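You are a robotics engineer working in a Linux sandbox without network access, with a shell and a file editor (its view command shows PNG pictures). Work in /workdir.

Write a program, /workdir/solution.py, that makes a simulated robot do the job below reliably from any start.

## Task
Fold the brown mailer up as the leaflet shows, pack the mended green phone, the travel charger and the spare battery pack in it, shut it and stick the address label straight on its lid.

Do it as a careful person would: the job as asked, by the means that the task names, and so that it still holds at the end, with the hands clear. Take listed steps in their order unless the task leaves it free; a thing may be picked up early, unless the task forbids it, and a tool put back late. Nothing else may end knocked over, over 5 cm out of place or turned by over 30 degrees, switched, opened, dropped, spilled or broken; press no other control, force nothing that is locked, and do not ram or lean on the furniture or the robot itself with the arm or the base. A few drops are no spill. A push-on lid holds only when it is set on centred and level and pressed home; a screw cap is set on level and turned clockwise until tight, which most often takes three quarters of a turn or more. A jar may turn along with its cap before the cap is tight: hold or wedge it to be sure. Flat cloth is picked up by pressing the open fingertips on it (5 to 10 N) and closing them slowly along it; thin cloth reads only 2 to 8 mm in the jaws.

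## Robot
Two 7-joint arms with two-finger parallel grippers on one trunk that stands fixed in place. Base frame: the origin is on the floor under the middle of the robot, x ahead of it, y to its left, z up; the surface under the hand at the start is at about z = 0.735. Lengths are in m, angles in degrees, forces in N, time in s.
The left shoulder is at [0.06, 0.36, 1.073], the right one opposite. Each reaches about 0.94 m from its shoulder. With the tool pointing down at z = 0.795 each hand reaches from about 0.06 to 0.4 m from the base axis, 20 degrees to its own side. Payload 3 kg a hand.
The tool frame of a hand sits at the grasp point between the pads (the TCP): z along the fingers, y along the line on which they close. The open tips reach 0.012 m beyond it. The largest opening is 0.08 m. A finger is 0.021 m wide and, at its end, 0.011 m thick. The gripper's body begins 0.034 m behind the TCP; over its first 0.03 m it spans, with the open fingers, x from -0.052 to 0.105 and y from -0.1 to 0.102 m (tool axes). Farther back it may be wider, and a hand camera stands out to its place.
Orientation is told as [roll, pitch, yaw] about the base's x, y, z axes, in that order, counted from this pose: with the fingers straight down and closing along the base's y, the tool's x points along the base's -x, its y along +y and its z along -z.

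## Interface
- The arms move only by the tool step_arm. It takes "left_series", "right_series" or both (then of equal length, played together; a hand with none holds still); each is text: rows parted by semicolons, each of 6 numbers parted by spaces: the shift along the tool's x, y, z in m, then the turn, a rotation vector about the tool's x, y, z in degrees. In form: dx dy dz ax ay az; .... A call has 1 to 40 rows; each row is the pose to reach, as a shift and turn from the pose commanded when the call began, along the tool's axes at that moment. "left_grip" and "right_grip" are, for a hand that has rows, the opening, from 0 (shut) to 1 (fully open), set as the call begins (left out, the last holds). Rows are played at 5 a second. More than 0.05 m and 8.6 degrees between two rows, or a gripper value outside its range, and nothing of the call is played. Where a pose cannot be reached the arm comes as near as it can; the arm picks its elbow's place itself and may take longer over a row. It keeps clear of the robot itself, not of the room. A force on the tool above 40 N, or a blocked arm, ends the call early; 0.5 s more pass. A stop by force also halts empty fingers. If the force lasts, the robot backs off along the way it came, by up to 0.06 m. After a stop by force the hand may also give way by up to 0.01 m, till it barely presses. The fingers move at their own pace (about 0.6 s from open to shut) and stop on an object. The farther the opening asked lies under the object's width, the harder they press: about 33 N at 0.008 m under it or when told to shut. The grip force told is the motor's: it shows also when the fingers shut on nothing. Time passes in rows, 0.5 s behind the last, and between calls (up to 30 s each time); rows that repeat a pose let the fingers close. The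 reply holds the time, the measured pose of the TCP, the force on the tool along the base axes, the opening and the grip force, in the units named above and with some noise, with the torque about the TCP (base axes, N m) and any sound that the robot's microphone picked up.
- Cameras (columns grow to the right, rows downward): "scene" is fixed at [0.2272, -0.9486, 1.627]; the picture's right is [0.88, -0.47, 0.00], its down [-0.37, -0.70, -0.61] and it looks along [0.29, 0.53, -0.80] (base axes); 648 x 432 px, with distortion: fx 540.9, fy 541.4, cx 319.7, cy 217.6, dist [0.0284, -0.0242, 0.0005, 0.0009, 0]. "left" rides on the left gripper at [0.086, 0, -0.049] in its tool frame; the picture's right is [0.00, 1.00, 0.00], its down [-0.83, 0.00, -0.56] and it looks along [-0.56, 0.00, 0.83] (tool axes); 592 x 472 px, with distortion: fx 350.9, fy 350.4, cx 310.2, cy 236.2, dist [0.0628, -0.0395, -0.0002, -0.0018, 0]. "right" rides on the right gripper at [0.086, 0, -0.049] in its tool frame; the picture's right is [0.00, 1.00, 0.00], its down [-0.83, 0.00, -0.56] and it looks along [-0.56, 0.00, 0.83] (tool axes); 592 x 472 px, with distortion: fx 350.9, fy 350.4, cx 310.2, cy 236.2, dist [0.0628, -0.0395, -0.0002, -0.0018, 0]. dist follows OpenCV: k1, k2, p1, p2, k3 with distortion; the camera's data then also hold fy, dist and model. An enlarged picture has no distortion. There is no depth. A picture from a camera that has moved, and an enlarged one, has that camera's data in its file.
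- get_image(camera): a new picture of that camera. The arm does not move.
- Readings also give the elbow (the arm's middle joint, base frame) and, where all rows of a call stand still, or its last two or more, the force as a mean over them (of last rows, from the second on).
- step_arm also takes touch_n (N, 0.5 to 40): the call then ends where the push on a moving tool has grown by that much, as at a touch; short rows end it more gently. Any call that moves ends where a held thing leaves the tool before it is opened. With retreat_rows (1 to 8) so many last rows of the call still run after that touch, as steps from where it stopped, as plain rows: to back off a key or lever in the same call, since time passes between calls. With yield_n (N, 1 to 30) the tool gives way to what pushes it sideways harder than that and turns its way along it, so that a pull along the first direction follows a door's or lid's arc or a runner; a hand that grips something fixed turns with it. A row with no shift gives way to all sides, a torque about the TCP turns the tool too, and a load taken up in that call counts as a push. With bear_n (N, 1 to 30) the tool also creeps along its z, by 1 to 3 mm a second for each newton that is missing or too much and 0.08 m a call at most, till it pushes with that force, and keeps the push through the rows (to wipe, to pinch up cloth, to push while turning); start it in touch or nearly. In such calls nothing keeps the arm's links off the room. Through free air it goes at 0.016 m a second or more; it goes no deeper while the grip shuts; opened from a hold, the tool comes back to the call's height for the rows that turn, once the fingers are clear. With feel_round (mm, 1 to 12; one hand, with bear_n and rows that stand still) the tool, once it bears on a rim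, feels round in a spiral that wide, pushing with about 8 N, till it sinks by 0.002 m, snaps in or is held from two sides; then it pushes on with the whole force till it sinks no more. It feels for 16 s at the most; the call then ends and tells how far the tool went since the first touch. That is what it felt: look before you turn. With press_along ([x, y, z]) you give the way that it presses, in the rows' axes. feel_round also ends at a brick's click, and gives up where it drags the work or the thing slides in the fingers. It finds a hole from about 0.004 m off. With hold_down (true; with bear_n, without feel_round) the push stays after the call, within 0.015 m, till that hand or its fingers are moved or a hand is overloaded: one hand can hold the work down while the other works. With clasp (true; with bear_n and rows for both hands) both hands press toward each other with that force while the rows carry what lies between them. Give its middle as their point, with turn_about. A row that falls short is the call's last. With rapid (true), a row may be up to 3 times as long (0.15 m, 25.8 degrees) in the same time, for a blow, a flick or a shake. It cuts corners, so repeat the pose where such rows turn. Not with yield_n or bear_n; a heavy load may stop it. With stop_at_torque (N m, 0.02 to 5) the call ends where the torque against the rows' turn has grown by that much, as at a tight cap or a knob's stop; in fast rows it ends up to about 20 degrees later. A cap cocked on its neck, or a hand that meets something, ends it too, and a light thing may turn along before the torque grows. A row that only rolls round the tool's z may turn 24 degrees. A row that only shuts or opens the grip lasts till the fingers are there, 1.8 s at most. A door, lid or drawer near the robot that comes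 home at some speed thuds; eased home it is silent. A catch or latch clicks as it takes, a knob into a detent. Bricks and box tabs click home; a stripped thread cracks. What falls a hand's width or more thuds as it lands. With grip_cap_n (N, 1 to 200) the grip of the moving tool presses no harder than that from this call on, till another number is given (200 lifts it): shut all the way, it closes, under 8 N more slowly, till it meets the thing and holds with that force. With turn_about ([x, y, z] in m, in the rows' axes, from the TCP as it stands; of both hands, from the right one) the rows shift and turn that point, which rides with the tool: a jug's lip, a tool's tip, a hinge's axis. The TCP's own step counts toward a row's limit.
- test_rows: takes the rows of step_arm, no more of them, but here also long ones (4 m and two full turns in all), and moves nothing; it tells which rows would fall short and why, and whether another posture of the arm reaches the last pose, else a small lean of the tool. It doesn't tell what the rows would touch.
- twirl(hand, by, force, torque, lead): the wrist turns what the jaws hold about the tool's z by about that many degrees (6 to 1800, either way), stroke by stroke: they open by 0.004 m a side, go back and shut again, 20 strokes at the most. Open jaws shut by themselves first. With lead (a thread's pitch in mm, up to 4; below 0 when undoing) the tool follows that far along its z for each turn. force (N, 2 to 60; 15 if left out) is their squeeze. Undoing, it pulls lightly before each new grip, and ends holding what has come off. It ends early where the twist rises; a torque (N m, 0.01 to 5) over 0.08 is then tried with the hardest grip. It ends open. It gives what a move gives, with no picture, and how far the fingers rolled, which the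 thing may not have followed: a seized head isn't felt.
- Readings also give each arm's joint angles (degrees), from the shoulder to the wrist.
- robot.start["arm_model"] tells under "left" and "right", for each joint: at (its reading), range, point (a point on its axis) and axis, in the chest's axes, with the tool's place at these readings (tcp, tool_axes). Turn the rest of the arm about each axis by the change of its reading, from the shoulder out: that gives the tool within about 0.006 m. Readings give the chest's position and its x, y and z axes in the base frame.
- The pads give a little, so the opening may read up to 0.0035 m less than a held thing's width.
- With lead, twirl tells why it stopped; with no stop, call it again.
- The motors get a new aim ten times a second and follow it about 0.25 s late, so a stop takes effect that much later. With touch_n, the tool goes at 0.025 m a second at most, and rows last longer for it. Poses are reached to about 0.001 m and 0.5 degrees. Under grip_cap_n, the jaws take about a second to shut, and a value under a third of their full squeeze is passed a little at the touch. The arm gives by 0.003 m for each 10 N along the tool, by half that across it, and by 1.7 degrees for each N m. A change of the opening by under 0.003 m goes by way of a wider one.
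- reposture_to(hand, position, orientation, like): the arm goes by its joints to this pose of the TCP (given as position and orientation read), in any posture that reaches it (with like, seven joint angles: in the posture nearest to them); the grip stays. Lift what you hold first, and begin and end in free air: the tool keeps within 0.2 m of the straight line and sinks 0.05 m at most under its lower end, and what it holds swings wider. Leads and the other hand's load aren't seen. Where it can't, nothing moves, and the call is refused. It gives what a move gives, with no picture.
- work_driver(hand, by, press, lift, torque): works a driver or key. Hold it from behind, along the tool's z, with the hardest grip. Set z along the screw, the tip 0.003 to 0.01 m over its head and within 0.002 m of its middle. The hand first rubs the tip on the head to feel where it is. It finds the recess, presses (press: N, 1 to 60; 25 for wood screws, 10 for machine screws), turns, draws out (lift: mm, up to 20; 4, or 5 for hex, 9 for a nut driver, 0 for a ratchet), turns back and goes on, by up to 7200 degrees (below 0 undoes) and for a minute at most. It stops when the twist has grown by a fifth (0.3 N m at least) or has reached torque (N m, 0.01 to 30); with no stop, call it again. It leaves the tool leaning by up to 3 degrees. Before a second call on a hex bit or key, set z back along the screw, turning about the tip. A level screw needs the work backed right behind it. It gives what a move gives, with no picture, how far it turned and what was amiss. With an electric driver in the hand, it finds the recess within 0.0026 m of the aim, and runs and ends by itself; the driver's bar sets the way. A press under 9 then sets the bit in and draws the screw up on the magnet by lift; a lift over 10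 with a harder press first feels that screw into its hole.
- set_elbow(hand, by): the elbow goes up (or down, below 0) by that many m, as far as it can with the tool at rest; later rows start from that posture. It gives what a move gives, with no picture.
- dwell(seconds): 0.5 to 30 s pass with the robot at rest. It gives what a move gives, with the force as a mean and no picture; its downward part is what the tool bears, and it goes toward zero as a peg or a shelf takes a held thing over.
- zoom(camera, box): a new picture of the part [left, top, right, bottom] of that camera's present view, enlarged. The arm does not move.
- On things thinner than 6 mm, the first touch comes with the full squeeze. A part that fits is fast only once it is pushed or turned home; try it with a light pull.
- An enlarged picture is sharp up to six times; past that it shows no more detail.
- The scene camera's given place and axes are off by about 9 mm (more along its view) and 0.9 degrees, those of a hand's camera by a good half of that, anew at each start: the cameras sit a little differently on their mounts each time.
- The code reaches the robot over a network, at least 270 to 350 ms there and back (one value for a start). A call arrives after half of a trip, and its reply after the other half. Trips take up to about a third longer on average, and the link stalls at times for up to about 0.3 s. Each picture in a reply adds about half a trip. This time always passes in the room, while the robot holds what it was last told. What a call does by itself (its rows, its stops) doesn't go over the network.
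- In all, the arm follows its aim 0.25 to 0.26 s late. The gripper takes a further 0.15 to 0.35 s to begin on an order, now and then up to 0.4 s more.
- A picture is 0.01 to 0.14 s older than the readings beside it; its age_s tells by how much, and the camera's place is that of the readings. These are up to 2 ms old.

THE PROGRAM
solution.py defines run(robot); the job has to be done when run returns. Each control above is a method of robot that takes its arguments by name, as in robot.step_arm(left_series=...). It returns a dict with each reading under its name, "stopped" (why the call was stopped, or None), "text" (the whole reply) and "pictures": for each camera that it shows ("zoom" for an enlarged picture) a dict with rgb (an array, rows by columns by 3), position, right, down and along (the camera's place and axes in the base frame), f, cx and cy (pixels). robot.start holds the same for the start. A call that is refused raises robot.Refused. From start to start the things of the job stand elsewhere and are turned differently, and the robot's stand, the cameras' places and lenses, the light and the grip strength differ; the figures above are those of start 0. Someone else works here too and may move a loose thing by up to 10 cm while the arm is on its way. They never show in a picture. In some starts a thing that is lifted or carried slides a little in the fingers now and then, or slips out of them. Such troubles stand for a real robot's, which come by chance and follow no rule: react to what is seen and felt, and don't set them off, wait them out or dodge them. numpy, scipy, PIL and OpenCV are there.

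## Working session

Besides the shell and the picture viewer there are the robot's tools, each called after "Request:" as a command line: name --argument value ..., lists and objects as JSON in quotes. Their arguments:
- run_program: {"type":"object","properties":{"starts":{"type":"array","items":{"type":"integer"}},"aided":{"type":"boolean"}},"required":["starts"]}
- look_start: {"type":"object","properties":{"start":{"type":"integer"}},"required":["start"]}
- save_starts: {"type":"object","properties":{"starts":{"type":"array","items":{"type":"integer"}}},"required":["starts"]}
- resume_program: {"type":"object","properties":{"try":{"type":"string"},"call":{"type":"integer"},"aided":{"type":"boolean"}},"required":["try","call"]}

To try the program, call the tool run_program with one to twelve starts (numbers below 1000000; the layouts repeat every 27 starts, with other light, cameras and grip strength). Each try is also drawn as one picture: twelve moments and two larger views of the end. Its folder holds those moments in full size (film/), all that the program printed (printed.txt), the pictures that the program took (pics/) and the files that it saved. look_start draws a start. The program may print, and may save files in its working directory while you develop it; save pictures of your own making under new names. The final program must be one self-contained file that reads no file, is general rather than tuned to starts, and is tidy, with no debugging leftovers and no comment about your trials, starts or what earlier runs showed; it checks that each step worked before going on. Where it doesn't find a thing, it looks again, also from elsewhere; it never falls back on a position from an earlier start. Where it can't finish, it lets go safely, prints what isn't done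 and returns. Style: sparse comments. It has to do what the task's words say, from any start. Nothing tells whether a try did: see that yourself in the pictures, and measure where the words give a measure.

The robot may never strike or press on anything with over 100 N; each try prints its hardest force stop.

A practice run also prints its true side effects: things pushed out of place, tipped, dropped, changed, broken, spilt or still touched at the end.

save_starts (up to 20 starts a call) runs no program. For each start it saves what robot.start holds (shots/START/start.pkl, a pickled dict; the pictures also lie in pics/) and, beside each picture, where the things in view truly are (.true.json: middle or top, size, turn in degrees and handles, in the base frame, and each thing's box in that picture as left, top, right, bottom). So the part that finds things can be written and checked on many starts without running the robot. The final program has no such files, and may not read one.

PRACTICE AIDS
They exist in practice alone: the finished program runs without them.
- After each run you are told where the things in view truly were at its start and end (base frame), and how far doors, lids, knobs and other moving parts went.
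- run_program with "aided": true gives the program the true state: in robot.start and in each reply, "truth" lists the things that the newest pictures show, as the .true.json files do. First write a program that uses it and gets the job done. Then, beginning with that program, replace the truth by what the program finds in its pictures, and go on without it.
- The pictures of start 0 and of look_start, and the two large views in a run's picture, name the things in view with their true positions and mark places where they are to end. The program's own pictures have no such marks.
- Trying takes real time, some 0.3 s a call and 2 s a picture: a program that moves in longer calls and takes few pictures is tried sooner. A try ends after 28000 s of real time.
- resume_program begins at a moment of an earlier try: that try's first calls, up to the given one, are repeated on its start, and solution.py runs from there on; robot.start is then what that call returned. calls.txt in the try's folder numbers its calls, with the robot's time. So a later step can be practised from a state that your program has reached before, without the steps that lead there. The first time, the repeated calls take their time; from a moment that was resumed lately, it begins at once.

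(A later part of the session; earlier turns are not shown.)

Request:
run_program --starts '[130,92,66,68,69,72,74,75,77,78,79,80]'

```text
start 130: the program ran to its end; ended at 1554 s after 643 calls; force stops 0; side effects: none; picture: runs/110_start130/film.png
truly, at the start (base frame, m): brown mailer middle [0.55, -0.594, 0.741], turned 131.0 degrees; mended green phone middle [0.34, -0.769, 0.747], turned -20.0 degrees; brown mailer inside top [0.547, -0.597, 0.742], turned 131.0 degrees; travel charger middle [0.496, -0.718, 0.75], turned 16.0 degrees; spare battery pack middle [0.595, -0.725, 0.748], turned 54.0 degrees; address label middle [0.473, -0.135, 0.81], turned -90.0 degrees; thumb nut middle [0.465, 0.005, 0.744], turned 90.0 degrees; label feeder middle [0.516, -0.135, 0.772], turned -90.0 degrees; thumb nut middle [0.39, 0.005, 0.744], turned 90.0 degrees; thumb nut middle [0.465, 0.075, 0.744], turned 90.0 degrees; pressure plate middle [0.605, 0.02, 0.749], turned -90.0 degrees; thumb nut middle [0.39, 0.075, 0.744], turned 90.0 degrees; yellow rubber pad middle [0.605, 0.11, 0.747], turned -90.0 degrees; screen press base middle [0.427, 0.2, 0.774], turned -90.0 degrees; brown mailer right back ear middle [0.415, -0.563, 0.741], turned to -0.0 degrees (shut 90.0, open 0.0); brown mailer right inner wall middle [0.424, -0.451, 0.742], turned to 0.0 degrees (shut 90.0, open 0.0)
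truly, at the end (base frame, m): brown mailer middle [0.519, -0.348, 0.738], turned -85.0 degrees; brown mailer inside top [0.523, -0.347, 0.74], turned -85.0 degrees; address label middle [0.52, -0.347, 0.799], turned -85.0 degrees; brown mailer lid middle [0.522, -0.347, 0.797], turned to 93.7 degrees (shut 90.0, open 0.0); brown mailer left wall top middle [0.511, -0.258, 0.8], turned to 89.6 degrees (shut 90.0, open 0.0); brown mailer right wall top middle [0.527, -0.437, 0.8], turned to 89.6 degrees (shut 90.0, open 0.0); brown mailer back wall middle [0.571, -0.343, 0.769], turned to 89.0 degrees (shut 90.0, open 0.0); brown mailer left lid wing middle [0.516, -0.271, 0.776], turned to 103.3 degrees (shut 90.0, open 0.0); brown mailer right lid wing middle [0.53, -0.429, 0.775], turned to 89.0 degrees (shut 90.0, open 0.0); brown mailer tuck flap middle [0.471, -0.352, 0.768], turned to 85.5 degrees (shut 90.0, open 0.0); brown mailer left inner wall middle [0.511, -0.261, 0.77], turned to 89.7 degrees (shut 90.0, open 0.0); brown mailer right inner wall middle [0.527, -0.434, 0.77], turned to 89.8 degrees (shut 90.0, open 0.0); brown mailer left back ear middle [0.54, -0.255, 0.768], turned to 89.4 degrees (shut 90.0, open 0.0); brown mailer front wall middle [0.464, -0.352, 0.769], turned to 83.6 degrees (shut 90.0, open 0.0); brown mailer right back ear middle [0.556, -0.435, 0.768], turned to 89.4 degrees (shut 90.0, open 0.0); brown mailer left outer wall middle [0.511, -0.254, 0.769], turned to 89.5 degrees (shut 90.0, open 0.0)
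truly, parts that move: brown mailer right back ear turns from 90 (shut) to 0 (open) degrees: -0 at the start, -25.6 to 152.6 on the way, 89.4 at the end; brown mailer right inner wall turns from 90 (shut) to 0 (open) degrees: 0 at the start, 0 to 110.2 on the way, 89.8 at the end; brown mailer right wall top turns from 90 (shut) to 0 (open) degrees: 0 at the start, -1.2 to 92.5 on the way, 89.6 at the end; brown mailer right lid wing turns from 90 (shut) to 0 (open) degrees: -0 at the start, -11.3 to 157.2 on the way, 89 at the end; brown mailer lid turns from 90 (shut) to 0 (open) degrees: 0 at the start, -72.1 to 93.7 on the way, 93.7 at the end; brown mailer back wall turns from 90 (shut) to 0 (open) degrees: 0.1 at the start, -0.1 to 147.8 on the way, 89 at the end; brown mailer tuck flap turns from 90 (shut) to 0 (open) degrees: -0.1 at the start, -0.1 to 108.5 on the way, 85.5 at the end; brown mailer right outer wall turns from 90 (shut) to 0 (open) degrees: -0.3 at the start, -2.9 to 91.2 on the way, 89.5 at the end
The mailer is folded, packed, shut and labelled.

start 92: the program ran to its end; ended at 1520 s after 632 calls; force stops 0; side effects: none; picture: runs/110_start92/film.png
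truly, at the start (base frame, m): brown mailer middle [0.661, -0.39, 0.738], turned 86.0 degrees; mended green phone middle [0.539, -0.695, 0.743], turned 30.0 degrees; brown mailer inside top [0.657, -0.389, 0.74], turned 86.0 degrees; travel charger middle [0.416, -0.724, 0.745], turned -125.0 degrees; spare battery pack middle [0.649, -0.767, 0.743], turned 9.0 degrees; address label middle [0.516, 0.013, 0.81], turned -87.0 degrees; label feeder middle [0.559, 0.015, 0.772], turned -87.0 degrees; brown mailer left lid wing middle [0.491, -0.482, 0.738], turned to 0.0 degrees (shut 90.0, open 0.0); brown mailer tuck flap middle [0.422, -0.373, 0.738], turned to -0.0 degrees (shut 90.0, open 0.0); thumb nut middle [0.515, 0.155, 0.744], turned 90.0 degrees; brown mailer lid middle [0.499, -0.378, 0.738], turned to -0.0 degrees (shut 90.0, open 0.0); thumb nut middle [0.44, 0.155, 0.744], turned 90.0 degrees; brown mailer left back ear middle [0.573, -0.496, 0.738], turned to 0.0 degrees (shut 90.0, open 0.0); brown mailer right lid wing middle [0.506, -0.274, 0.738], turned to 0.0 degrees (shut 90.0, open 0.0); brown mailer right inner wall middle [0.674, -0.199, 0.738], turned to -0.0 degrees (shut 90.0, open 0.0); brown mailer right back ear middle [0.588, -0.272, 0.738], turned to 0.0 degrees (shut 90.0, open 0.0)
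truly, at the end (base frame, m): brown mailer middle [0.525, -0.274, 0.738], turned -86.0 degrees; brown mailer inside top [0.529, -0.273, 0.74], turned -86.0 degrees; address label middle [0.526, -0.274, 0.799], turned -87.0 degrees; brown mailer lid middle [0.527, -0.273, 0.797], turned to 93.7 degrees (shut 90.0, open 0.0); brown mailer right wall top middle [0.53, -0.364, 0.8], turned to 88.1 degrees (shut 90.0, open 0.0); brown mailer left wall top middle [0.519, -0.183, 0.799], turned to 93.2 degrees (shut 90.0, open 0.0); brown mailer back wall middle [0.577, -0.27, 0.769], turned to 89.0 degrees (shut 90.0, open 0.0); brown mailer left lid wing middle [0.523, -0.196, 0.775], turned to 102.9 degrees (shut 90.0, open 0.0); brown mailer right lid wing middle [0.533, -0.356, 0.775], turned to 89.0 degrees (shut 90.0, open 0.0); brown mailer tuck flap middle [0.477, -0.277, 0.768], turned to 85.5 degrees (shut 90.0, open 0.0); brown mailer right inner wall middle [0.53, -0.36, 0.77], turned to 91.3 degrees (shut 90.0, open 0.0); brown mailer right back ear middle [0.56, -0.362, 0.768], turned to 89.4 degrees (shut 90.0, open 0.0); brown mailer left back ear middle [0.548, -0.182, 0.768], turned to 89.4 degrees (shut 90.0, open 0.0); brown mailer left inner wall middle [0.519, -0.187, 0.769], turned to 86.1 degrees (shut 90.0, open 0.0); brown mailer front wall middle [0.471, -0.277, 0.769], turned to 84.9 degrees (shut 90.0, open 0.0); brown mailer right outer wall middle [0.53, -0.367, 0.769], turned to 89.5 degrees (shut 90.0, open 0.0)
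truly, parts that move: brown mailer left lid wing turns from 90 (shut) to 0 (open) degrees: 0 at the start, -1.5 to 172 on the way, 102.9 at the end; brown mailer tuck flap turns from 90 (shut) to 0 (open) degrees: -0 at the start, -0 to 112.7 on the way, 85.5 at the end; brown mailer lid turns from 90 (shut) to 0 (open) degrees: -0 at the start, -75.3 to 93.7 on the way, 93.7 at the end; brown mailer left back ear turns from 90 (shut) to 0 (open) degrees: 0 at the start, -30.8 to 150 on the way, 89.4 at the end; brown mailer right lid wing turns from 90 (shut) to 0 (open) degrees: 0 at the start, -21.5 to 162 on the way, 89 at the end; brown mailer right inner wall turns from 90 (shut) to 0 (open) degrees: -0 at the start, -0.2 to 107.2 on the way, 91.3 at the end; brown mailer right back ear turns from 90 (shut) to 0 (open) degrees: 0 at the start, -30.8 to 157.1 on the way, 89.4 at the end; brown mailer back wall turns from 90 (shut) to 0 (open) degrees: -0 at the start, -0.1 to 149.5 on the way, 89 at the end
The mailer is folded, packed, shut and labelled.

start 66: the program ran to its end; ended at 1518 s after 667 calls; force stops 0; side effects: none; picture: runs/110_start66/film.png
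truly, at the start (base frame, m): brown mailer middle [0.45, -0.431, 0.738], turned 28.0 degrees; mended green phone middle [0.413, -0.694, 0.743], turned -163.0 degrees; brown mailer inside top [0.448, -0.428, 0.74], turned 28.0 degrees; travel charger middle [0.598, -0.73, 0.745], turned 116.0 degrees; spare battery pack middle [0.702, -0.656, 0.743], turned -77.0 degrees; address label middle [0.446, -0.033, 0.81], turned -87.0 degrees; label feeder middle [0.489, -0.031, 0.772], turned -87.0 degrees; brown mailer front wall middle [0.489, -0.503, 0.738], turned to 0.0 degrees (shut 90.0, open 0.0); brown mailer left front ear middle [0.389, -0.555, 0.738], turned to -0.0 degrees (shut 90.0, open 0.0); brown mailer left outer wall middle [0.341, -0.49, 0.738], turned to -0.0 degrees (shut 90.0, open 0.0); brown mailer right front ear middle [0.587, -0.449, 0.738], turned to -0.0 degrees (shut 90.0, open 0.0); brown mailer back wall middle [0.411, -0.359, 0.738], turned to -0.0 degrees (shut 90.0, open 0.0); brown mailer right outer wall middle [0.559, -0.372, 0.738], turned to -0.0 degrees (shut 90.0, open 0.0); brown mailer left wall top middle [0.311, -0.506, 0.738], turned to -0.0 degrees (shut 90.0, open 0.0); brown mailer left back ear middle [0.313, -0.414, 0.738], turned to 0.0 degrees (shut 90.0, open 0.0); brown mailer right lid wing middle [0.465, -0.239, 0.738], turned to 0.0 degrees (shut 90.0, open 0.0)
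truly, at the end (base frame, m): brown mailer middle [0.508, -0.34, 0.738], turned -84.0 degrees; mended green phone middle [0.415, -0.808, 0.743], turned -163.0 degrees; brown mailer inside top [0.512, -0.339, 0.74], turned -84.0 degrees; travel charger middle [0.557, -0.534, 0.747], turned 101.0 degrees; spare battery pack middle [0.521, -0.364, 0.748], turned -84.0 degrees; address label middle [0.446, -0.033, 0.81], turned -87.0 degrees; brown mailer tuck flap middle [0.645, -0.326, 0.896], turned to 19.3 degrees (shut 90.0, open 0.0); brown mailer lid middle [0.6, -0.331, 0.835], turned to -37.8 degrees (shut 90.0, open 0.0); brown mailer left lid wing middle [0.589, -0.227, 0.835], turned to 0.1 degrees (shut 90.0, open 0.0); brown mailer right lid wing middle [0.612, -0.434, 0.834], turned to -5.6 degrees (shut 90.0, open 0.0); brown mailer left wall top middle [0.499, -0.25, 0.799], turned to 91.8 degrees (shut 90.0, open 0.0); brown mailer right wall top middle [0.517, -0.43, 0.799], turned to 92.3 degrees (shut 90.0, open 0.0); brown mailer back wall middle [0.562, -0.334, 0.769], turned to 84.3 degrees (shut 90.0, open 0.0); brown mailer front wall middle [0.455, -0.345, 0.769], turned to 85.6 degrees (shut 90.0, open 0.0); brown mailer left inner wall middle [0.499, -0.254, 0.77], turned to 87.5 degrees (shut 90.0, open 0.0); brown mailer left back ear middle [0.531, -0.247, 0.77], turned to 89.4 degrees (shut 90.0, open 0.0)
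truly, parts that move: brown mailer front wall turns from 90 (shut) to 0 (open) degrees: 0 at the start, 0 to 148.6 on the way, 85.6 at the end; brown mailer left front ear turns from 90 (shut) to 0 (open) degrees: -0 at the start, -10.3 to 156.5 on the way, 89.4 at the end; brown mailer left outer wall turns from 90 (shut) to 0 (open) degrees: -0 at the start, -0 to 90.5 on the way, 89.5 at the end; brown mailer right front ear turns from 90 (shut) to 0 (open) degrees: -0 at the start, -27.7 to 166.1 on the way, 89.4 at the end; brown mailer back wall turns from 90 (shut) to 0 (open) degrees: -0 at the start, -0.1 to 150.9 on the way, 84.3 at the end; brown mailer right outer wall turns from 90 (shut) to 0 (open) degrees: -0 at the start, -1.1 to 90.8 on the way, 89.5 at the end; brown mailer left wall top turns from 90 (shut) to 0 (open) degrees: -0 at the start, -1 to 93 on the way, 91.8 at the end; brown mailer left back ear turns from 90 (shut) to 0 (open) degrees: 0 at the start, -36.1 to 151.5 on the way, 89.4 at the end
While packing the charger: it has slipped.
While packing the charger: a finger met something.
While packing the charger: a finger met something.
While packing the charger: a finger met something.
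Stopped: packing the charger did not work.
Not done: packing the charger, packing the phone, shutting the lid, sticking the label on.

start 68: the program ran to its end; ended at 1512 s after 669 calls; force stops 0; side effects: none; picture: runs/110_start68/film.png
truly, at the start (base frame, m): brown mailer middle [0.515, -0.426, 0.739], turned -79.0 degrees; mended green phone middle [0.511, -0.658, 0.746], turned 7.0 degrees; brown mailer inside top [0.519, -0.425, 0.74], turned -79.0 degrees; travel charger middle [0.762, -0.649, 0.745], turned 56.0 degrees; spare battery pack middle [0.63, -0.633, 0.745], turned -75.0 degrees; address label middle [0.555, 0.014, 0.81], turned -87.0 degrees; brown mailer right front ear middle [0.457, -0.552, 0.739], turned to -0.0 degrees (shut 90.0, open 0.0); brown mailer front wall middle [0.435, -0.441, 0.739], turned to 0.0 degrees (shut 90.0, open 0.0); brown mailer right outer wall middle [0.538, -0.548, 0.739], turned to -0.6 degrees (shut 90.0, open 0.0); label feeder middle [0.598, 0.016, 0.772], turned -87.0 degrees; brown mailer right wall top middle [0.544, -0.581, 0.738], turned to -0.7 degrees (shut 90.0, open 0.0); brown mailer right inner wall middle [0.55, -0.614, 0.737], turned to -0.4 degrees (shut 90.0, open 0.0); brown mailer left front ear middle [0.415, -0.33, 0.739], turned to 0.1 degrees (shut 90.0, open 0.0); brown mailer right back ear middle [0.615, -0.522, 0.739], turned to -0.0 degrees (shut 90.0, open 0.0); brown mailer back wall middle [0.596, -0.411, 0.739], turned to -0.1 degrees (shut 90.0, open 0.0); brown mailer left outer wall middle [0.492, -0.304, 0.739], turned to 0.1 degrees (shut 90.0, open 0.0)
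truly, at the end (base frame, m): brown mailer middle [0.509, -0.342, 0.738], turned -85.0 degrees; brown mailer inside top [0.513, -0.341, 0.74], turned -85.0 degrees; travel charger middle [0.504, -0.316, 0.75], turned 94.0 degrees; spare battery pack middle [0.523, -0.368, 0.748], turned -85.0 degrees; address label middle [0.555, 0.014, 0.81], turned -87.0 degrees; brown mailer tuck flap middle [0.643, -0.33, 0.898], turned to 19.2 degrees (shut 90.0, open 0.0); brown mailer lid middle [0.6, -0.334, 0.836], turned to -35.9 degrees (shut 90.0, open 0.0); brown mailer left lid wing middle [0.591, -0.23, 0.837], turned to 0.8 degrees (shut 90.0, open 0.0); brown mailer right lid wing middle [0.61, -0.438, 0.836], turned to -1.7 degrees (shut 90.0, open 0.0); brown mailer left wall top middle [0.502, -0.252, 0.799], turned to 91.7 degrees (shut 90.0, open 0.0); brown mailer right wall top middle [0.517, -0.432, 0.799], turned to 92.2 degrees (shut 90.0, open 0.0); brown mailer back wall middle [0.564, -0.337, 0.769], turned to 84.2 degrees (shut 90.0, open 0.0); brown mailer front wall middle [0.456, -0.347, 0.769], turned to 85.3 degrees (shut 90.0, open 0.0); brown mailer left inner wall middle [0.502, -0.256, 0.77], turned to 87.6 degrees (shut 90.0, open 0.0); brown mailer right inner wall middle [0.517, -0.428, 0.77], turned to 87.1 degrees (shut 90.0, open 0.0); brown mailer left back ear middle [0.533, -0.249, 0.77], turned to 89.4 degrees (shut 90.0, open 0.0)
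truly, parts that move: brown mailer right front ear turns from 90 (shut) to 0 (open) degrees: -0 at the start, -27.5 to 171.4 on the way, 89.4 at the end; brown mailer front wall turns from 90 (shut) to 0 (open) degrees: 0 at the start, 0 to 148.5 on the way, 85.3 at the end; brown mailer right outer wall turns from 90 (shut) to 0 (open) degrees: -0.6 at the start, -1.4 to 90.4 on the way, 89.5 at the end; brown mailer right wall top turns from 90 (shut) to 0 (open) degrees: -0.7 at the start, -1.2 to 95.5 on the way, 92.2 at the end; brown mailer right inner wall turns from 90 (shut) to 0 (open) degrees: -0.4 at the start, -0.9 to 110.7 on the way, 87.1 at the end; brown mailer left front ear turns from 90 (shut) to 0 (open) degrees: 0.1 at the start, -10.1 to 153.3 on the way, 89.4 at the end; brown mailer right back ear turns from 90 (shut) to 0 (open) degrees: -0 at the start, -30.7 to 155.4 on the way, 89.4 at the end; brown mailer back wall turns from 90 (shut) to 0 (open) degrees: -0.1 at the start, -0.3 to 149.5 on the way, 84.2 at the end
While setting the charger aside: it has moved.
While setting the phone aside: it has slipped.
While setting the charger aside: it has moved.
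While packing the phone: it has slipped.
While packing the phone: the phone is not to be seen.
While packing the phone: the phone is not to be seen.
While packing the phone: the phone is not to be seen.
Stopped: packing the phone did not work.
Not done: packing the phone, shutting the lid, sticking the label on.

start 69: the program ran to its end; ended at 1653 s after 716 calls; force stops 0; side effects: none; picture: runs/110_start69/film.png
truly, at the start (base frame, m): brown mailer middle [0.504, -0.378, 0.738], turned -69.0 degrees; mended green phone middle [0.439, -0.641, 0.743], turned -89.0 degrees; brown mailer inside top [0.508, -0.376, 0.74], turned -69.0 degrees; travel charger middle [0.737, -0.673, 0.745], turned -80.0 degrees; spare battery pack middle [0.579, -0.725, 0.743], turned 26.0 degrees; address label middle [0.529, -0.034, 0.81], turned -87.0 degrees; label feeder middle [0.572, -0.032, 0.772], turned -87.0 degrees; pressure plate middle [0.655, 0.12, 0.749], turned -90.0 degrees; thumb nut middle [0.515, 0.105, 0.744], turned 90.0 degrees; brown mailer right front ear middle [0.471, -0.512, 0.738], turned to -0.0 degrees (shut 90.0, open 0.0); thumb nut middle [0.44, 0.105, 0.744], turned 90.0 degrees; brown mailer left lid wing middle [0.618, -0.221, 0.738], turned to 0.0 degrees (shut 90.0, open 0.0); thumb nut middle [0.515, 0.175, 0.744], turned 90.0 degrees; brown mailer front wall middle [0.428, -0.407, 0.738], turned to 0.0 degrees (shut 90.0, open 0.0); brown mailer right outer wall middle [0.55, -0.493, 0.738], turned to -0.0 degrees (shut 90.0, open 0.0); brown mailer right wall top middle [0.562, -0.525, 0.738], turned to -0.0 degrees (shut 90.0, open 0.0)
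truly, at the end (base frame, m): brown mailer middle [0.512, -0.276, 0.738], turned -84.0 degrees; brown mailer inside top [0.516, -0.275, 0.74], turned -84.0 degrees; address label middle [0.513, -0.277, 0.799], turned -84.0 degrees; brown mailer lid middle [0.516, -0.275, 0.797], turned to 94.7 degrees (shut 90.0, open 0.0); brown mailer left wall top middle [0.503, -0.186, 0.8], turned to 89.7 degrees (shut 90.0, open 0.0); brown mailer right wall top middle [0.521, -0.365, 0.8], turned to 87.9 degrees (shut 90.0, open 0.0); brown mailer back wall middle [0.564, -0.27, 0.769], turned to 87.9 degrees (shut 90.0, open 0.0); brown mailer left lid wing middle [0.509, -0.198, 0.775], turned to 102.9 degrees (shut 90.0, open 0.0); brown mailer right lid wing middle [0.525, -0.357, 0.775], turned to 89.0 degrees (shut 90.0, open 0.0); brown mailer tuck flap middle [0.465, -0.28, 0.768], turned to 84.3 degrees (shut 90.0, open 0.0); brown mailer left back ear middle [0.533, -0.183, 0.768], turned to 89.4 degrees (shut 90.0, open 0.0); brown mailer left inner wall middle [0.504, -0.19, 0.77], turned to 89.7 degrees (shut 90.0, open 0.0); brown mailer right back ear middle [0.551, -0.362, 0.768], turned to 89.4 degrees (shut 90.0, open 0.0); brown mailer right inner wall middle [0.521, -0.362, 0.77], turned to 91.4 degrees (shut 90.0, open 0.0); brown mailer front wall middle [0.458, -0.281, 0.769], turned to 83.9 degrees (shut 90.0, open 0.0); brown mailer left outer wall middle [0.503, -0.183, 0.769], turned to 89.5 degrees (shut 90.0, open 0.0)
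truly, parts that move: brown mailer right front ear turns from 90 (shut) to 0 (open) degrees: -0 at the start, -27.8 to 165.1 on the way, 89.4 at the end; brown mailer left lid wing turns from 90 (shut) to 0 (open) degrees: 0 at the start, 0 to 172 on the way, 102.9 at the end; brown mailer front wall turns from 90 (shut) to 0 (open) degrees: 0 at the start, 0 to 148.8 on the way, 83.9 at the end; brown mailer right outer wall turns from 90 (shut) to 0 (open) degrees: -0 at the start, -1.1 to 90.4 on the way, 89.5 at the end; brown mailer right wall top turns from 90 (shut) to 0 (open) degrees: -0 at the start, -1.2 to 94.7 on the way, 87.9 at the end; brown mailer right inner wall turns from 90 (shut) to 0 (open) degrees: -0 at the start, -0.2 to 109.8 on the way, 91.4 at the end; brown mailer back wall turns from 90 (shut) to 0 (open) degrees: -0 at the start, -0.1 to 150 on the way, 87.9 at the end; brown mailer left front ear turns from 90 (shut) to 0 (open) degrees: -0 at the start, -10.1 to 155.2 on the way, 89.4 at the end
The mailer is folded, packed, shut and labelled.

start 72: the program ran to its end; ended at 1567 s after 658 calls; force stops 0; side effects: none; picture: runs/110_start72/film.png
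truly, at the start (base frame, m): brown mailer middle [0.565, -0.447, 0.739], turned -166.0 degrees; mended green phone middle [0.563, -0.793, 0.743], turned -168.0 degrees; brown mailer inside top [0.566, -0.451, 0.74], turned -166.0 degrees; travel charger middle [0.433, -0.67, 0.745], turned -5.0 degrees; spare battery pack middle [0.664, -0.697, 0.747], turned 81.0 degrees; address label middle [0.533, -0.032, 0.81], turned -90.0 degrees; brown mailer right inner wall middle [0.38, -0.493, 0.739], turned to 0.0 degrees (shut 90.0, open 0.0); brown mailer right wall top middle [0.412, -0.485, 0.739], turned to 0.0 degrees (shut 90.0, open 0.0); label feeder middle [0.576, -0.032, 0.772], turned -90.0 degrees; brown mailer right outer wall middle [0.445, -0.477, 0.739], turned to 0.1 degrees (shut 90.0, open 0.0); brown mailer right back ear middle [0.475, -0.552, 0.739], turned to -0.0 degrees (shut 90.0, open 0.0); brown mailer right front ear middle [0.437, -0.396, 0.739], turned to 0.0 degrees (shut 90.0, open 0.0); brown mailer right lid wing middle [0.503, -0.63, 0.738], turned to -0.0 degrees (shut 90.0, open 0.0); brown mailer back wall middle [0.585, -0.527, 0.739], turned to -0.0 degrees (shut 90.0, open 0.0); thumb nut middle [0.515, 0.105, 0.744], turned 90.0 degrees; thumb nut middle [0.44, 0.105, 0.744], turned 90.0 degrees
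truly, at the end (base frame, m): brown mailer middle [0.512, -0.275, 0.738], turned -87.0 degrees; brown mailer inside top [0.516, -0.275, 0.74], turned -87.0 degrees; address label middle [0.518, -0.274, 0.799], turned -87.0 degrees; brown mailer lid middle [0.516, -0.275, 0.797], turned to 94.8 degrees (shut 90.0, open 0.0); brown mailer right wall top middle [0.517, -0.365, 0.799], turned to 92.3 degrees (shut 90.0, open 0.0); brown mailer left wall top middle [0.508, -0.185, 0.799], turned to 90.7 degrees (shut 90.0, open 0.0); brown mailer back wall middle [0.565, -0.272, 0.769], turned to 87.8 degrees (shut 90.0, open 0.0); brown mailer left lid wing middle [0.513, -0.198, 0.775], turned to 103.0 degrees (shut 90.0, open 0.0); brown mailer right lid wing middle [0.521, -0.357, 0.775], turned to 89.0 degrees (shut 90.0, open 0.0); brown mailer tuck flap middle [0.465, -0.277, 0.768], turned to 84.3 degrees (shut 90.0, open 0.0); brown mailer right back ear middle [0.547, -0.364, 0.768], turned to 89.4 degrees (shut 90.0, open 0.0); brown mailer right inner wall middle [0.517, -0.361, 0.77], turned to 87.0 degrees (shut 90.0, open 0.0); brown mailer left back ear middle [0.538, -0.184, 0.768], turned to 89.4 degrees (shut 90.0, open 0.0); brown mailer front wall middle [0.458, -0.278, 0.769], turned to 84.8 degrees (shut 90.0, open 0.0); brown mailer left inner wall middle [0.508, -0.189, 0.77], turned to 88.7 degrees (shut 90.0, open 0.0); brown mailer right outer wall middle [0.517, -0.369, 0.769], turned to 89.5 degrees (shut 90.0, open 0.0)
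truly, parts that move: brown mailer right inner wall turns from 90 (shut) to 0 (open) degrees: 0 at the start, 0 to 110.5 on the way, 87 at the end; brown mailer right wall top turns from 90 (shut) to 0 (open) degrees: 0 at the start, -1.2 to 95.8 on the way, 92.3 at the end; brown mailer right outer wall turns from 90 (shut) to 0 (open) degrees: 0.1 at the start, -2.9 to 90.4 on the way, 89.5 at the end; brown mailer right back ear turns from 90 (shut) to 0 (open) degrees: -0 at the start, -29.2 to 153.1 on the way, 89.4 at the end; brown mailer right front ear turns from 90 (shut) to 0 (open) degrees: 0 at the start, -27.6 to 170 on the way, 89.4 at the end; brown mailer right lid wing turns from 90 (shut) to 0 (open) degrees: -0 at the start, -17.4 to 156.3 on the way, 89 at the end; brown mailer back wall turns from 90 (shut) to 0 (open) degrees: -0 at the start, -0.1 to 149 on the way, 87.8 at the end; brown mailer lid turns from 90 (shut) to 0 (open) degrees: -0.8 at the start, -73.7 to 94.8 on the way, 94.8 at the end
While packing the battery: it has slipped.
The mailer is folded, packed, shut and labelled.

start 74: the program ran to its end; ended at 1799 s after 754 calls; force stops 0; side effects: none; picture: runs/110_start74/film.png
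truly, at the start (base frame, m): brown mailer middle [0.634, -0.361, 0.738], turned -149.0 degrees; mended green phone middle [0.513, -0.665, 0.743], turned 66.0 degrees; brown mailer inside top [0.636, -0.365, 0.74], turned -149.0 degrees; travel charger middle [0.733, -0.682, 0.745], turned -63.0 degrees; spare battery pack middle [0.627, -0.695, 0.743], turned -40.0 degrees; address label middle [0.476, 0.018, 0.81], turned -87.0 degrees; label feeder middle [0.519, 0.02, 0.772], turned -87.0 degrees; brown mailer right inner wall middle [0.471, -0.461, 0.738], turned to -0.0 degrees (shut 90.0, open 0.0); brown mailer right wall top middle [0.499, -0.444, 0.738], turned to -0.0 degrees (shut 90.0, open 0.0); brown mailer right outer wall middle [0.528, -0.426, 0.738], turned to -0.0 degrees (shut 90.0, open 0.0); thumb nut middle [0.49, 0.155, 0.744], turned 90.0 degrees; brown mailer front wall middle [0.591, -0.292, 0.738], turned to 0.0 degrees (shut 90.0, open 0.0); brown mailer right back ear middle [0.58, -0.489, 0.738], turned to 0.0 degrees (shut 90.0, open 0.0); thumb nut middle [0.565, 0.155, 0.744], turned 90.0 degrees; brown mailer right front ear middle [0.496, -0.352, 0.738], turned to -0.0 degrees (shut 90.0, open 0.0); brown mailer left front ear middle [0.688, -0.234, 0.738], turned to -0.0 degrees (shut 90.0, open 0.0)
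truly, at the end (base frame, m): brown mailer middle [0.522, -0.274, 0.738], turned -90.0 degrees; brown mailer inside top [0.526, -0.274, 0.74], turned -90.0 degrees; address label middle [0.526, -0.276, 0.799], turned -90.0 degrees; brown mailer lid middle [0.527, -0.274, 0.797], turned to 95.9 degrees (shut 90.0, open 0.0); brown mailer left wall top middle [0.522, -0.184, 0.799], turned to 91.4 degrees (shut 90.0, open 0.0); brown mailer right wall top middle [0.523, -0.364, 0.8], turned to 89.2 degrees (shut 90.0, open 0.0); brown mailer back wall middle [0.575, -0.274, 0.769], turned to 86.8 degrees (shut 90.0, open 0.0); brown mailer left lid wing middle [0.528, -0.197, 0.775], turned to 102.9 degrees (shut 90.0, open 0.0); brown mailer right lid wing middle [0.529, -0.357, 0.775], turned to 89.0 degrees (shut 90.0, open 0.0); brown mailer left back ear middle [0.552, -0.184, 0.769], turned to 89.4 degrees (shut 90.0, open 0.0); brown mailer tuck flap middle [0.476, -0.274, 0.768], turned to 83.1 degrees (shut 90.0, open 0.0); brown mailer left inner wall middle [0.522, -0.188, 0.77], turned to 87.9 degrees (shut 90.0, open 0.0); brown mailer right back ear middle [0.553, -0.364, 0.769], turned to 89.4 degrees (shut 90.0, open 0.0); brown mailer right inner wall middle [0.523, -0.361, 0.77], turned to 90.1 degrees (shut 90.0, open 0.0); brown mailer front wall middle [0.468, -0.274, 0.769], turned to 84.2 degrees (shut 90.0, open 0.0); brown mailer left outer wall middle [0.522, -0.181, 0.769], turned to 89.5 degrees (shut 90.0, open 0.0)
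truly, parts that move: brown mailer right inner wall turns from 90 (shut) to 0 (open) degrees: -0 at the start, -1.6 to 109.6 on the way, 90.1 at the end; brown mailer right wall top turns from 90 (shut) to 0 (open) degrees: -0 at the start, -1.3 to 94 on the way, 89.2 at the end; brown mailer right outer wall turns from 90 (shut) to 0 (open) degrees: -0 at the start, -2.8 to 90.9 on the way, 89.5 at the end; brown mailer front wall turns from 90 (shut) to 0 (open) degrees: 0 at the start, 0 to 148.2 on the way, 84.2 at the end; brown mailer right back ear turns from 90 (shut) to 0 (open) degrees: 0 at the start, -37.3 to 158.7 on the way, 89.4 at the end; brown mailer right front ear turns from 90 (shut) to 0 (open) degrees: -0 at the start, -26.8 to 171.3 on the way, 89.4 at the end; brown mailer left front ear turns from 90 (shut) to 0 (open) degrees: -0 at the start, -9.6 to 153.2 on the way, 89.4 at the end; brown mailer back wall turns from 90 (shut) to 0 (open) degrees: -0 at the start, -0.1 to 151.1 on the way, 86.8 at the end
While setting the charger aside: it has moved.
While locking the right wall: the wall is not between the fingers.
While locking the right wall: the wall is not between the fingers.
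The mailer is folded, packed, shut and labelled.

start 75: the program ran to its end; ended at 1642 s after 708 calls; force stops 2, the hardest at 40 N; side effects: none; picture: runs/110_start75/film.png
truly, at the start (base frame, m): brown mailer middle [0.469, -0.439, 0.738], turned -126.0 degrees; mended green phone middle [0.347, -0.703, 0.743], turned 160.0 degrees; brown mailer inside top [0.473, -0.441, 0.74], turned -126.0 degrees; travel charger middle [0.626, -0.678, 0.745], turned 16.0 degrees; spare battery pack middle [0.446, -0.727, 0.743], turned 178.0 degrees; address label middle [0.465, -0.032, 0.81], turned -90.0 degrees; label feeder middle [0.508, -0.032, 0.772], turned -90.0 degrees; brown mailer right outer wall middle [0.397, -0.54, 0.738], turned to -0.0 degrees (shut 90.0, open 0.0); pressure plate middle [0.605, 0.12, 0.749], turned -90.0 degrees; brown mailer right wall top middle [0.378, -0.567, 0.738], turned to -0.0 degrees (shut 90.0, open 0.0); brown mailer right back ear middle [0.47, -0.577, 0.738], turned to 0.0 degrees (shut 90.0, open 0.0); brown mailer right front ear middle [0.339, -0.484, 0.738], turned to -0.0 degrees (shut 90.0, open 0.0); brown mailer right inner wall middle [0.359, -0.594, 0.738], turned to -0.0 degrees (shut 90.0, open 0.0); brown mailer back wall middle [0.536, -0.487, 0.738], turned to -0.0 degrees (shut 90.0, open 0.0); brown mailer front wall middle [0.403, -0.391, 0.738], turned to 0.0 degrees (shut 90.0, open 0.0); brown mailer right lid wing middle [0.541, -0.618, 0.738], turned to 0.0 degrees (shut 90.0, open 0.0)
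truly, at the end (base frame, m): brown mailer middle [0.529, -0.274, 0.738], turned -88.0 degrees; brown mailer inside top [0.533, -0.274, 0.74], turned -88.0 degrees; address label middle [0.531, -0.272, 0.799], turned -89.0 degrees; brown mailer lid middle [0.531, -0.274, 0.797], turned to 93.8 degrees (shut 90.0, open 0.0); brown mailer right wall top middle [0.532, -0.364, 0.8], turned to 88.1 degrees (shut 90.0, open 0.0); brown mailer left wall top middle [0.525, -0.184, 0.799], turned to 92.1 degrees (shut 90.0, open 0.0); brown mailer back wall middle [0.581, -0.272, 0.769], turned to 88.9 degrees (shut 90.0, open 0.0); brown mailer left lid wing middle [0.53, -0.197, 0.775], turned to 102.9 degrees (shut 90.0, open 0.0); brown mailer right lid wing middle [0.535, -0.356, 0.775], turned to 89.0 degrees (shut 90.0, open 0.0); brown mailer tuck flap middle [0.481, -0.276, 0.768], turned to 85.4 degrees (shut 90.0, open 0.0); brown mailer right back ear middle [0.561, -0.363, 0.768], turned to 89.4 degrees (shut 90.0, open 0.0); brown mailer right inner wall middle [0.532, -0.361, 0.77], turned to 91.2 degrees (shut 90.0, open 0.0); brown mailer left back ear middle [0.555, -0.183, 0.768], turned to 89.4 degrees (shut 90.0, open 0.0); brown mailer left inner wall middle [0.525, -0.188, 0.77], turned to 87.2 degrees (shut 90.0, open 0.0); brown mailer front wall middle [0.474, -0.276, 0.769], turned to 84.2 degrees (shut 90.0, open 0.0); brown mailer right outer wall middle [0.532, -0.368, 0.769], turned to 89.5 degrees (shut 90.0, open 0.0)
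truly, parts that move: brown mailer right outer wall turns from 90 (shut) to 0 (open) degrees: -0 at the start, -0.9 to 90.4 on the way, 89.5 at the end; brown mailer right wall top turns from 90 (shut) to 0 (open) degrees: -0 at the start, -1.2 to 93.3 on the way, 88.1 at the end; brown mailer right back ear turns from 90 (shut) to 0 (open) degrees: 0 at the start, -27.4 to 157 on the way, 89.4 at the end; brown mailer right front ear turns from 90 (shut) to 0 (open) degrees: -0 at the start, -27.9 to 169.1 on the way, 89.4 at the end; brown mailer right inner wall turns from 90 (shut) to 0 (open) degrees: -0 at the start, -0.5 to 112.5 on the way, 91.2 at the end; brown mailer back wall turns from 90 (shut) to 0 (open) degrees: -0 at the start, -0.1 to 148.5 on the way, 88.9 at the end; brown mailer front wall turns from 90 (shut) to 0 (open) degrees: 0 at the start, 0 to 148.9 on the way, 84.2 at the end; brown mailer right lid wing turns from 90 (shut) to 0 (open) degrees: 0 at the start, -20.2 to 157.1 on the way, 89 at the end
While packing the phone: it has moved.
While sticking the label on: stopped in row 10 (right hand): the force on the tool passed its limit at 40 N (the readings are from after the stop); the commanded pose is now the measured one.
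The mailer is folded, packed, shut and labelled.

start 77: the program ran to its end; ended at 1653 s after 708 calls; force stops 0; side effects: none; picture: runs/110_start77/film.png
truly, at the start (base frame, m): brown mailer middle [0.551, -0.479, 0.738], turned -28.0 degrees; mended green phone middle [0.701, -0.69, 0.743], turned 91.0 degrees; brown mailer inside top [0.553, -0.476, 0.74], turned -28.0 degrees; travel charger middle [0.444, -0.654, 0.745], turned -123.0 degrees; spare battery pack middle [0.57, -0.751, 0.743], turned 82.0 degrees; address label middle [0.588, 0.019, 0.81], turned -93.0 degrees; label feeder middle [0.631, 0.017, 0.772], turned -93.0 degrees; brown mailer tuck flap middle [0.662, -0.267, 0.738], turned to -0.0 degrees (shut 90.0, open 0.0); brown mailer left lid wing middle [0.534, -0.287, 0.738], turned to 0.0 degrees (shut 90.0, open 0.0); earpiece middle [0.167, -0.74, 0.745], turned -180.0 degrees; front camera middle [0.117, -0.74, 0.745], turned -180.0 degrees; coin motor middle [0.167, -0.68, 0.745], turned -180.0 degrees; charging board middle [0.117, -0.68, 0.745], turned -180.0 degrees; orange battery middle [0.092, -0.825, 0.746], turned -180.0 degrees; brown mailer lid middle [0.627, -0.335, 0.738], turned to -0.0 degrees (shut 90.0, open 0.0); main board middle [0.107, -0.618, 0.745], turned -180.0 degrees
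truly, at the end (base frame, m): brown mailer middle [0.523, -0.28, 0.738], turned -86.0 degrees; brown mailer inside top [0.527, -0.28, 0.74], turned -86.0 degrees; address label middle [0.526, -0.279, 0.799], turned -86.0 degrees; brown mailer lid middle [0.526, -0.28, 0.797], turned to 93.9 degrees (shut 90.0, open 0.0); brown mailer right wall top middle [0.529, -0.37, 0.8], turned to 89.7 degrees (shut 90.0, open 0.0); brown mailer left wall top middle [0.517, -0.19, 0.799], turned to 91.3 degrees (shut 90.0, open 0.0); brown mailer back wall middle [0.575, -0.276, 0.769], turned to 88.8 degrees (shut 90.0, open 0.0); brown mailer left lid wing middle [0.522, -0.203, 0.775], turned to 102.9 degrees (shut 90.0, open 0.0); brown mailer right lid wing middle [0.532, -0.362, 0.775], turned to 89.0 degrees (shut 90.0, open 0.0); brown mailer tuck flap middle [0.475, -0.283, 0.768], turned to 85.3 degrees (shut 90.0, open 0.0); brown mailer right back ear middle [0.558, -0.368, 0.768], turned to 89.4 degrees (shut 90.0, open 0.0); brown mailer right inner wall middle [0.529, -0.366, 0.77], turned to 89.6 degrees (shut 90.0, open 0.0); brown mailer left back ear middle [0.546, -0.188, 0.768], turned to 89.4 degrees (shut 90.0, open 0.0); brown mailer left inner wall middle [0.517, -0.194, 0.77], turned to 88.0 degrees (shut 90.0, open 0.0); brown mailer front wall middle [0.469, -0.283, 0.769], turned to 84.2 degrees (shut 90.0, open 0.0); brown mailer right outer wall middle [0.529, -0.373, 0.769], turned to 89.5 degrees (shut 90.0, open 0.0)
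truly, parts that move: brown mailer tuck flap turns from 90 (shut) to 0 (open) degrees: -0 at the start, -0.8 to 113.8 on the way, 85.3 at the end; brown mailer left lid wing turns from 90 (shut) to 0 (open) degrees: 0 at the start, -1.4 to 172 on the way, 102.9 at the end; brown mailer lid turns from 90 (shut) to 0 (open) degrees: -0 at the start, -73.7 to 93.9 on the way, 93.9 at the end; brown mailer back wall turns from 90 (shut) to 0 (open) degrees: -0 at the start, -0.1 to 149.9 on the way, 88.8 at the end; brown mailer left back ear turns from 90 (shut) to 0 (open) degrees: 0 at the start, -32.3 to 150 on the way, 89.4 at the end; brown mailer left outer wall turns from 90 (shut) to 0 (open) degrees: -0 at the start, -0 to 90.4 on the way, 89.5 at the end; brown mailer left wall top turns from 90 (shut) to 0 (open) degrees: -0 at the start, -0 to 93 on the way, 91.3 at the end; brown mailer left front ear turns from 90 (shut) to 0 (open) degrees: -0 at the start, -11 to 157.8 on the way, 89.4 at the end
While packing the charger: it has moved.
The mailer is folded, packed, shut and labelled.

start 78: the program ran to its end; ended at 1531 s after 643 calls; force stops 0; side effects: none; picture: runs/110_start78/film.png
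truly, at the start (base frame, m): brown mailer middle [0.545, -0.238, 0.738], turned 155.0 degrees; mended green phone middle [0.443, -0.704, 0.743], turned -164.0 degrees; brown mailer inside top [0.544, -0.241, 0.74], turned 155.0 degrees; travel charger middle [0.534, -0.699, 0.745], turned -93.0 degrees; spare battery pack middle [0.754, -0.621, 0.743], turned -85.0 degrees; address label middle [0.473, 0.015, 0.81], turned -90.0 degrees; label feeder middle [0.516, 0.015, 0.772], turned -90.0 degrees; brown mailer tuck flap middle [0.445, -0.455, 0.738], turned to -0.0 degrees (shut 90.0, open 0.0); brown mailer right front ear middle [0.477, -0.117, 0.738], turned to -0.0 degrees (shut 90.0, open 0.0); brown mailer lid middle [0.477, -0.385, 0.738], turned to -0.0 degrees (shut 90.0, open 0.0); brown mailer front wall middle [0.579, -0.163, 0.738], turned to 0.0 degrees (shut 90.0, open 0.0); thumb nut middle [0.465, 0.155, 0.744], turned 90.0 degrees; pressure plate middle [0.605, 0.17, 0.749], turned -90.0 degrees; brown mailer left lid wing middle [0.572, -0.429, 0.738], turned to 0.0 degrees (shut 90.0, open 0.0); brown mailer right lid wing middle [0.383, -0.342, 0.738], turned to 0.0 degrees (shut 90.0, open 0.0); brown mailer right outer wall middle [0.433, -0.186, 0.738], turned to -0.0 degrees (shut 90.0, open 0.0)
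truly, at the end (base frame, m): brown mailer middle [0.5, -0.275, 0.738], turned -84.0 degrees; brown mailer inside top [0.504, -0.274, 0.74], turned -84.0 degrees; address label middle [0.503, -0.275, 0.799], turned -83.0 degrees; brown mailer lid middle [0.502, -0.274, 0.797], turned to 93.3 degrees (shut 90.0, open 0.0); brown mailer right wall top middle [0.51, -0.364, 0.8], turned to 89.1 degrees (shut 90.0, open 0.0); brown mailer left wall top middle [0.49, -0.185, 0.8], turned to 89.9 degrees (shut 90.0, open 0.0); brown mailer back wall middle [0.551, -0.269, 0.769], turned to 89.4 degrees (shut 90.0, open 0.0); brown mailer left lid wing middle [0.494, -0.198, 0.776], turned to 103.0 degrees (shut 90.0, open 0.0); brown mailer right lid wing middle [0.512, -0.356, 0.775], turned to 89.0 degrees (shut 90.0, open 0.0); brown mailer tuck flap middle [0.452, -0.28, 0.768], turned to 85.9 degrees (shut 90.0, open 0.0); brown mailer right inner wall middle [0.509, -0.361, 0.77], turned to 90.3 degrees (shut 90.0, open 0.0); brown mailer left inner wall middle [0.49, -0.189, 0.77], turned to 89.4 degrees (shut 90.0, open 0.0); brown mailer right back ear middle [0.539, -0.361, 0.768], turned to 89.4 degrees (shut 90.0, open 0.0); brown mailer left back ear middle [0.519, -0.182, 0.768], turned to 89.4 degrees (shut 90.0, open 0.0); brown mailer front wall middle [0.445, -0.281, 0.769], turned to 83.9 degrees (shut 90.0, open 0.0); brown mailer right outer wall middle [0.51, -0.368, 0.769], turned to 89.5 degrees (shut 90.0, open 0.0)
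truly, parts that move: brown mailer tuck flap turns from 90 (shut) to 0 (open) degrees: -0 at the start, -0 to 114.1 on the way, 85.9 at the end; brown mailer right front ear turns from 90 (shut) to 0 (open) degrees: -0 at the start, -27.6 to 171.3 on the way, 89.4 at the end; brown mailer lid turns from 90 (shut) to 0 (open) degrees: -0 at the start, -73.2 to 93.3 on the way, 93.3 at the end; brown mailer front wall turns from 90 (shut) to 0 (open) degrees: 0 at the start, -0.1 to 148.6 on the way, 83.9 at the end; brown mailer left lid wing turns from 90 (shut) to 0 (open) degrees: 0 at the start, 0 to 172 on the way, 103 at the end; brown mailer right lid wing turns from 90 (shut) to 0 (open) degrees: 0 at the start, -12.4 to 155.4 on the way, 89 at the end; brown mailer right outer wall turns from 90 (shut) to 0 (open) degrees: -0 at the start, -2.4 to 90.4 on the way, 89.5 at the end; brown mailer right back ear turns from 90 (shut) to 0 (open) degrees: 0 at the start, -29.6 to 154.4 on the way, 89.4 at the end
The mailer is folded, packed, shut and labelled.

start 79: the program ran to its end; ended at 1597 s after 668 calls; force stops 0; side effects: none; picture: runs/110_start79/film.png
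truly, at the start (base frame, m): brown mailer middle [0.623, -0.459, 0.739], turned -118.0 degrees; mended green phone middle [0.527, -0.655, 0.746], turned -22.0 degrees; brown mailer inside top [0.626, -0.46, 0.74], turned -118.0 degrees; travel charger middle [0.659, -0.699, 0.745], turned -123.0 degrees; spare battery pack middle [0.749, -0.672, 0.746], turned -77.0 degrees; address label middle [0.605, 0.016, 0.81], turned -86.0 degrees; label feeder middle [0.648, 0.019, 0.772], turned -86.0 degrees; earpiece middle [0.217, -0.74, 0.745], turned -180.0 degrees; front camera middle [0.167, -0.74, 0.745], turned -180.0 degrees; orange battery middle [0.142, -0.825, 0.746], turned -180.0 degrees; coin motor middle [0.217, -0.68, 0.745], turned -180.0 degrees; charging board middle [0.167, -0.68, 0.745], turned -180.0 degrees; thumb nut middle [0.615, 0.155, 0.744], turned 90.0 degrees; main board middle [0.157, -0.618, 0.745], turned -180.0 degrees; thumb nut middle [0.54, 0.155, 0.744], turned 90.0 degrees; pressure plate middle [0.755, 0.17, 0.749], turned -90.0 degrees
truly, at the end (base frame, m): brown mailer middle [0.546, -0.274, 0.738], turned -86.0 degrees; brown mailer inside top [0.55, -0.274, 0.74], turned -86.0 degrees; address label middle [0.549, -0.274, 0.799], turned -85.0 degrees; brown mailer lid middle [0.549, -0.274, 0.797], turned to 93.3 degrees (shut 90.0, open 0.0); brown mailer left wall top middle [0.539, -0.184, 0.799], turned to 92.9 degrees (shut 90.0, open 0.0); brown mailer right wall top middle [0.553, -0.364, 0.8], turned to 89.9 degrees (shut 90.0, open 0.0); brown mailer back wall middle [0.598, -0.27, 0.769], turned to 89.4 degrees (shut 90.0, open 0.0); brown mailer left lid wing middle [0.543, -0.197, 0.775], turned to 102.9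 degrees (shut 90.0, open 0.0); brown mailer right lid wing middle [0.556, -0.356, 0.775], turned to 89.0 degrees (shut 90.0, open 0.0); brown mailer tuck flap middle [0.498, -0.278, 0.768], turned to 85.9 degrees (shut 90.0, open 0.0); brown mailer left back ear middle [0.568, -0.182, 0.768], turned to 89.4 degrees (shut 90.0, open 0.0); brown mailer left inner wall middle [0.54, -0.188, 0.77], turned to 86.5 degrees (shut 90.0, open 0.0); brown mailer front wall middle [0.492, -0.278, 0.769], turned to 84.6 degrees (shut 90.0, open 0.0); brown mailer right inner wall middle [0.553, -0.36, 0.77], turned to 89.5 degrees (shut 90.0, open 0.0); brown mailer right back ear middle [0.582, -0.362, 0.768], turned to 89.4 degrees (shut 90.0, open 0.0); brown mailer left outer wall middle [0.539, -0.181, 0.769], turned to 89.5 degrees (shut 90.0, open 0.0)
truly, parts that move: brown mailer front wall turns from 90 (shut) to 0 (open) degrees: 0 at the start, 0 to 147.9 on the way, 84.6 at the end; brown mailer left front ear turns from 90 (shut) to 0 (open) degrees: -0 at the start, -9.1 to 154.1 on the way, 89.4 at the end; brown mailer right front ear turns from 90 (shut) to 0 (open) degrees: -0 at the start, -25.7 to 169.8 on the way, 89.5 at the end; brown mailer right outer wall turns from 90 (shut) to 0 (open) degrees: -0.3 at the start, -1 to 90.8 on the way, 89.5 at the end; brown mailer right wall top turns from 90 (shut) to 0 (open) degrees: -0.7 at the start, -1.2 to 94.5 on the way, 89.9 at the end; brown mailer back wall turns from 90 (shut) to 0 (open) degrees: -0.1 at the start, -0.1 to 151.2 on the way, 89.4 at the end; brown mailer right back ear turns from 90 (shut) to 0 (open) degrees: -0 at the start, -37.4 to 159.9 on the way, 89.4 at the end; brown mailer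 right inner wall turns from 90 (shut) to 0 (open) degrees: -0.4 at the start, -1.2 to 110.3 on the way, 89.5 at the end
While packing the phone: it has moved.
The mailer is folded, packed, shut and labelled.

start 80: the program ran to its end; ended at 1720 s after 722 calls; force stops 2, the hardest at 50 N; side effects: none; picture: runs/110_start80/film.png
truly, at the start (base frame, m): brown mailer middle [0.521, -0.472, 0.738], turned 26.0 degrees; mended green phone middle [0.618, -0.737, 0.743], turned -2.0 degrees; brown mailer inside top [0.519, -0.468, 0.74], turned 26.0 degrees; travel charger middle [0.363, -0.715, 0.745], turned 163.0 degrees; spare battery pack middle [0.701, -0.71, 0.743], turned 42.0 degrees; address label middle [0.473, -0.035, 0.81], turned -90.0 degrees; label feeder middle [0.516, -0.035, 0.772], turned -90.0 degrees; brown mailer tuck flap middle [0.418, -0.256, 0.738], turned to -0.0 degrees (shut 90.0, open 0.0); thumb nut middle [0.465, 0.105, 0.744], turned 90.0 degrees; brown mailer right lid wing middle [0.545, -0.28, 0.738], turned to 0.0 degrees (shut 90.0, open 0.0); thumb nut middle [0.39, 0.105, 0.744], turned 90.0 degrees; brown mailer left outer wall middle [0.409, -0.525, 0.738], turned to -0.0 degrees (shut 90.0, open 0.0); brown mailer left wall top middle [0.379, -0.54, 0.738], turned to -0.0 degrees (shut 90.0, open 0.0); brown mailer left back ear middle [0.385, -0.448, 0.738], turned to 0.0 degrees (shut 90.0, open 0.0); brown mailer left front ear middle [0.454, -0.593, 0.738], turned to -0.0 degrees (shut 90.0, open 0.0); brown mailer lid middle [0.451, -0.325, 0.738], turned to -0.0 degrees (shut 90.0, open 0.0)
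truly, at the end (base frame, m): brown mailer middle [0.534, -0.274, 0.738], turned -89.0 degrees; brown mailer inside top [0.538, -0.274, 0.74], turned -89.0 degrees; address label middle [0.537, -0.275, 0.799], turned -90.0 degrees; brown mailer lid middle [0.537, -0.274, 0.797], turned to 93.4 degrees (shut 90.0, open 0.0); brown mailer left wall top middle [0.533, -0.184, 0.799], turned to 91.6 degrees (shut 90.0, open 0.0); brown mailer right wall top middle [0.535, -0.365, 0.8], turned to 90.2 degrees (shut 90.0, open 0.0); brown mailer back wall middle [0.586, -0.274, 0.769], turned to 89.2 degrees (shut 90.0, open 0.0); brown mailer left lid wing middle [0.537, -0.197, 0.776], turned to 102.9 degrees (shut 90.0, open 0.0); brown mailer right lid wing middle [0.538, -0.357, 0.775], turned to 89.0 degrees (shut 90.0, open 0.0); brown mailer tuck flap middle [0.486, -0.275, 0.768], turned to 85.8 degrees (shut 90.0, open 0.0); brown mailer left back ear middle [0.563, -0.184, 0.768], turned to 89.4 degrees (shut 90.0, open 0.0); brown mailer left inner wall middle [0.533, -0.188, 0.77], turned to 87.7 degrees (shut 90.0, open 0.0); brown mailer right back ear middle [0.564, -0.364, 0.768], turned to 89.4 degrees (shut 90.0, open 0.0); brown mailer right inner wall middle [0.535, -0.361, 0.77], turned to 89.2 degrees (shut 90.0, open 0.0); brown mailer front wall middle [0.48, -0.275, 0.769], turned to 84.2 degrees (shut 90.0, open 0.0); brown mailer left outer wall middle [0.533, -0.181, 0.769], turned to 89.5 degrees (shut 90.0, open 0.0)
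truly, parts that move: brown mailer tuck flap turns from 90 (shut) to 0 (open) degrees: -0 at the start, -0 to 115.4 on the way, 85.8 at the end; brown mailer right lid wing turns from 90 (shut) to 0 (open) degrees: 0 at the start, -22.7 to 166.2 on the way, 89 at the end; brown mailer left outer wall turns from 90 (shut) to 0 (open) degrees: -0 at the start, -0.1 to 90.4 on the way, 89.5 at the end; brown mailer left wall top turns from 90 (shut) to 0 (open) degrees: -0 at the start, -0.1 to 93.9 on the way, 91.6 at the end; brown mailer left back ear turns from 90 (shut) to 0 (open) degrees: 0 at the start, -36 to 150.4 on the way, 89.4 at the end; brown mailer left front ear turns from 90 (shut) to 0 (open) degrees: -0 at the start, -9.6 to 155.2 on the way, 89.4 at the end; brown mailer lid turns from 90 (shut) to 0 (open) degrees: -0 at the start, -74.5 to 93.4 on the way, 93.4 at the end; brown mailer left lid wing turns from 90 (shut) to 0 (open) degrees: 0 at the start, -2.8 to 172 on the way, 102.9 at the end
While setting the charger aside: it has moved.
The mailer is folded, packed, shut and labelled.
```

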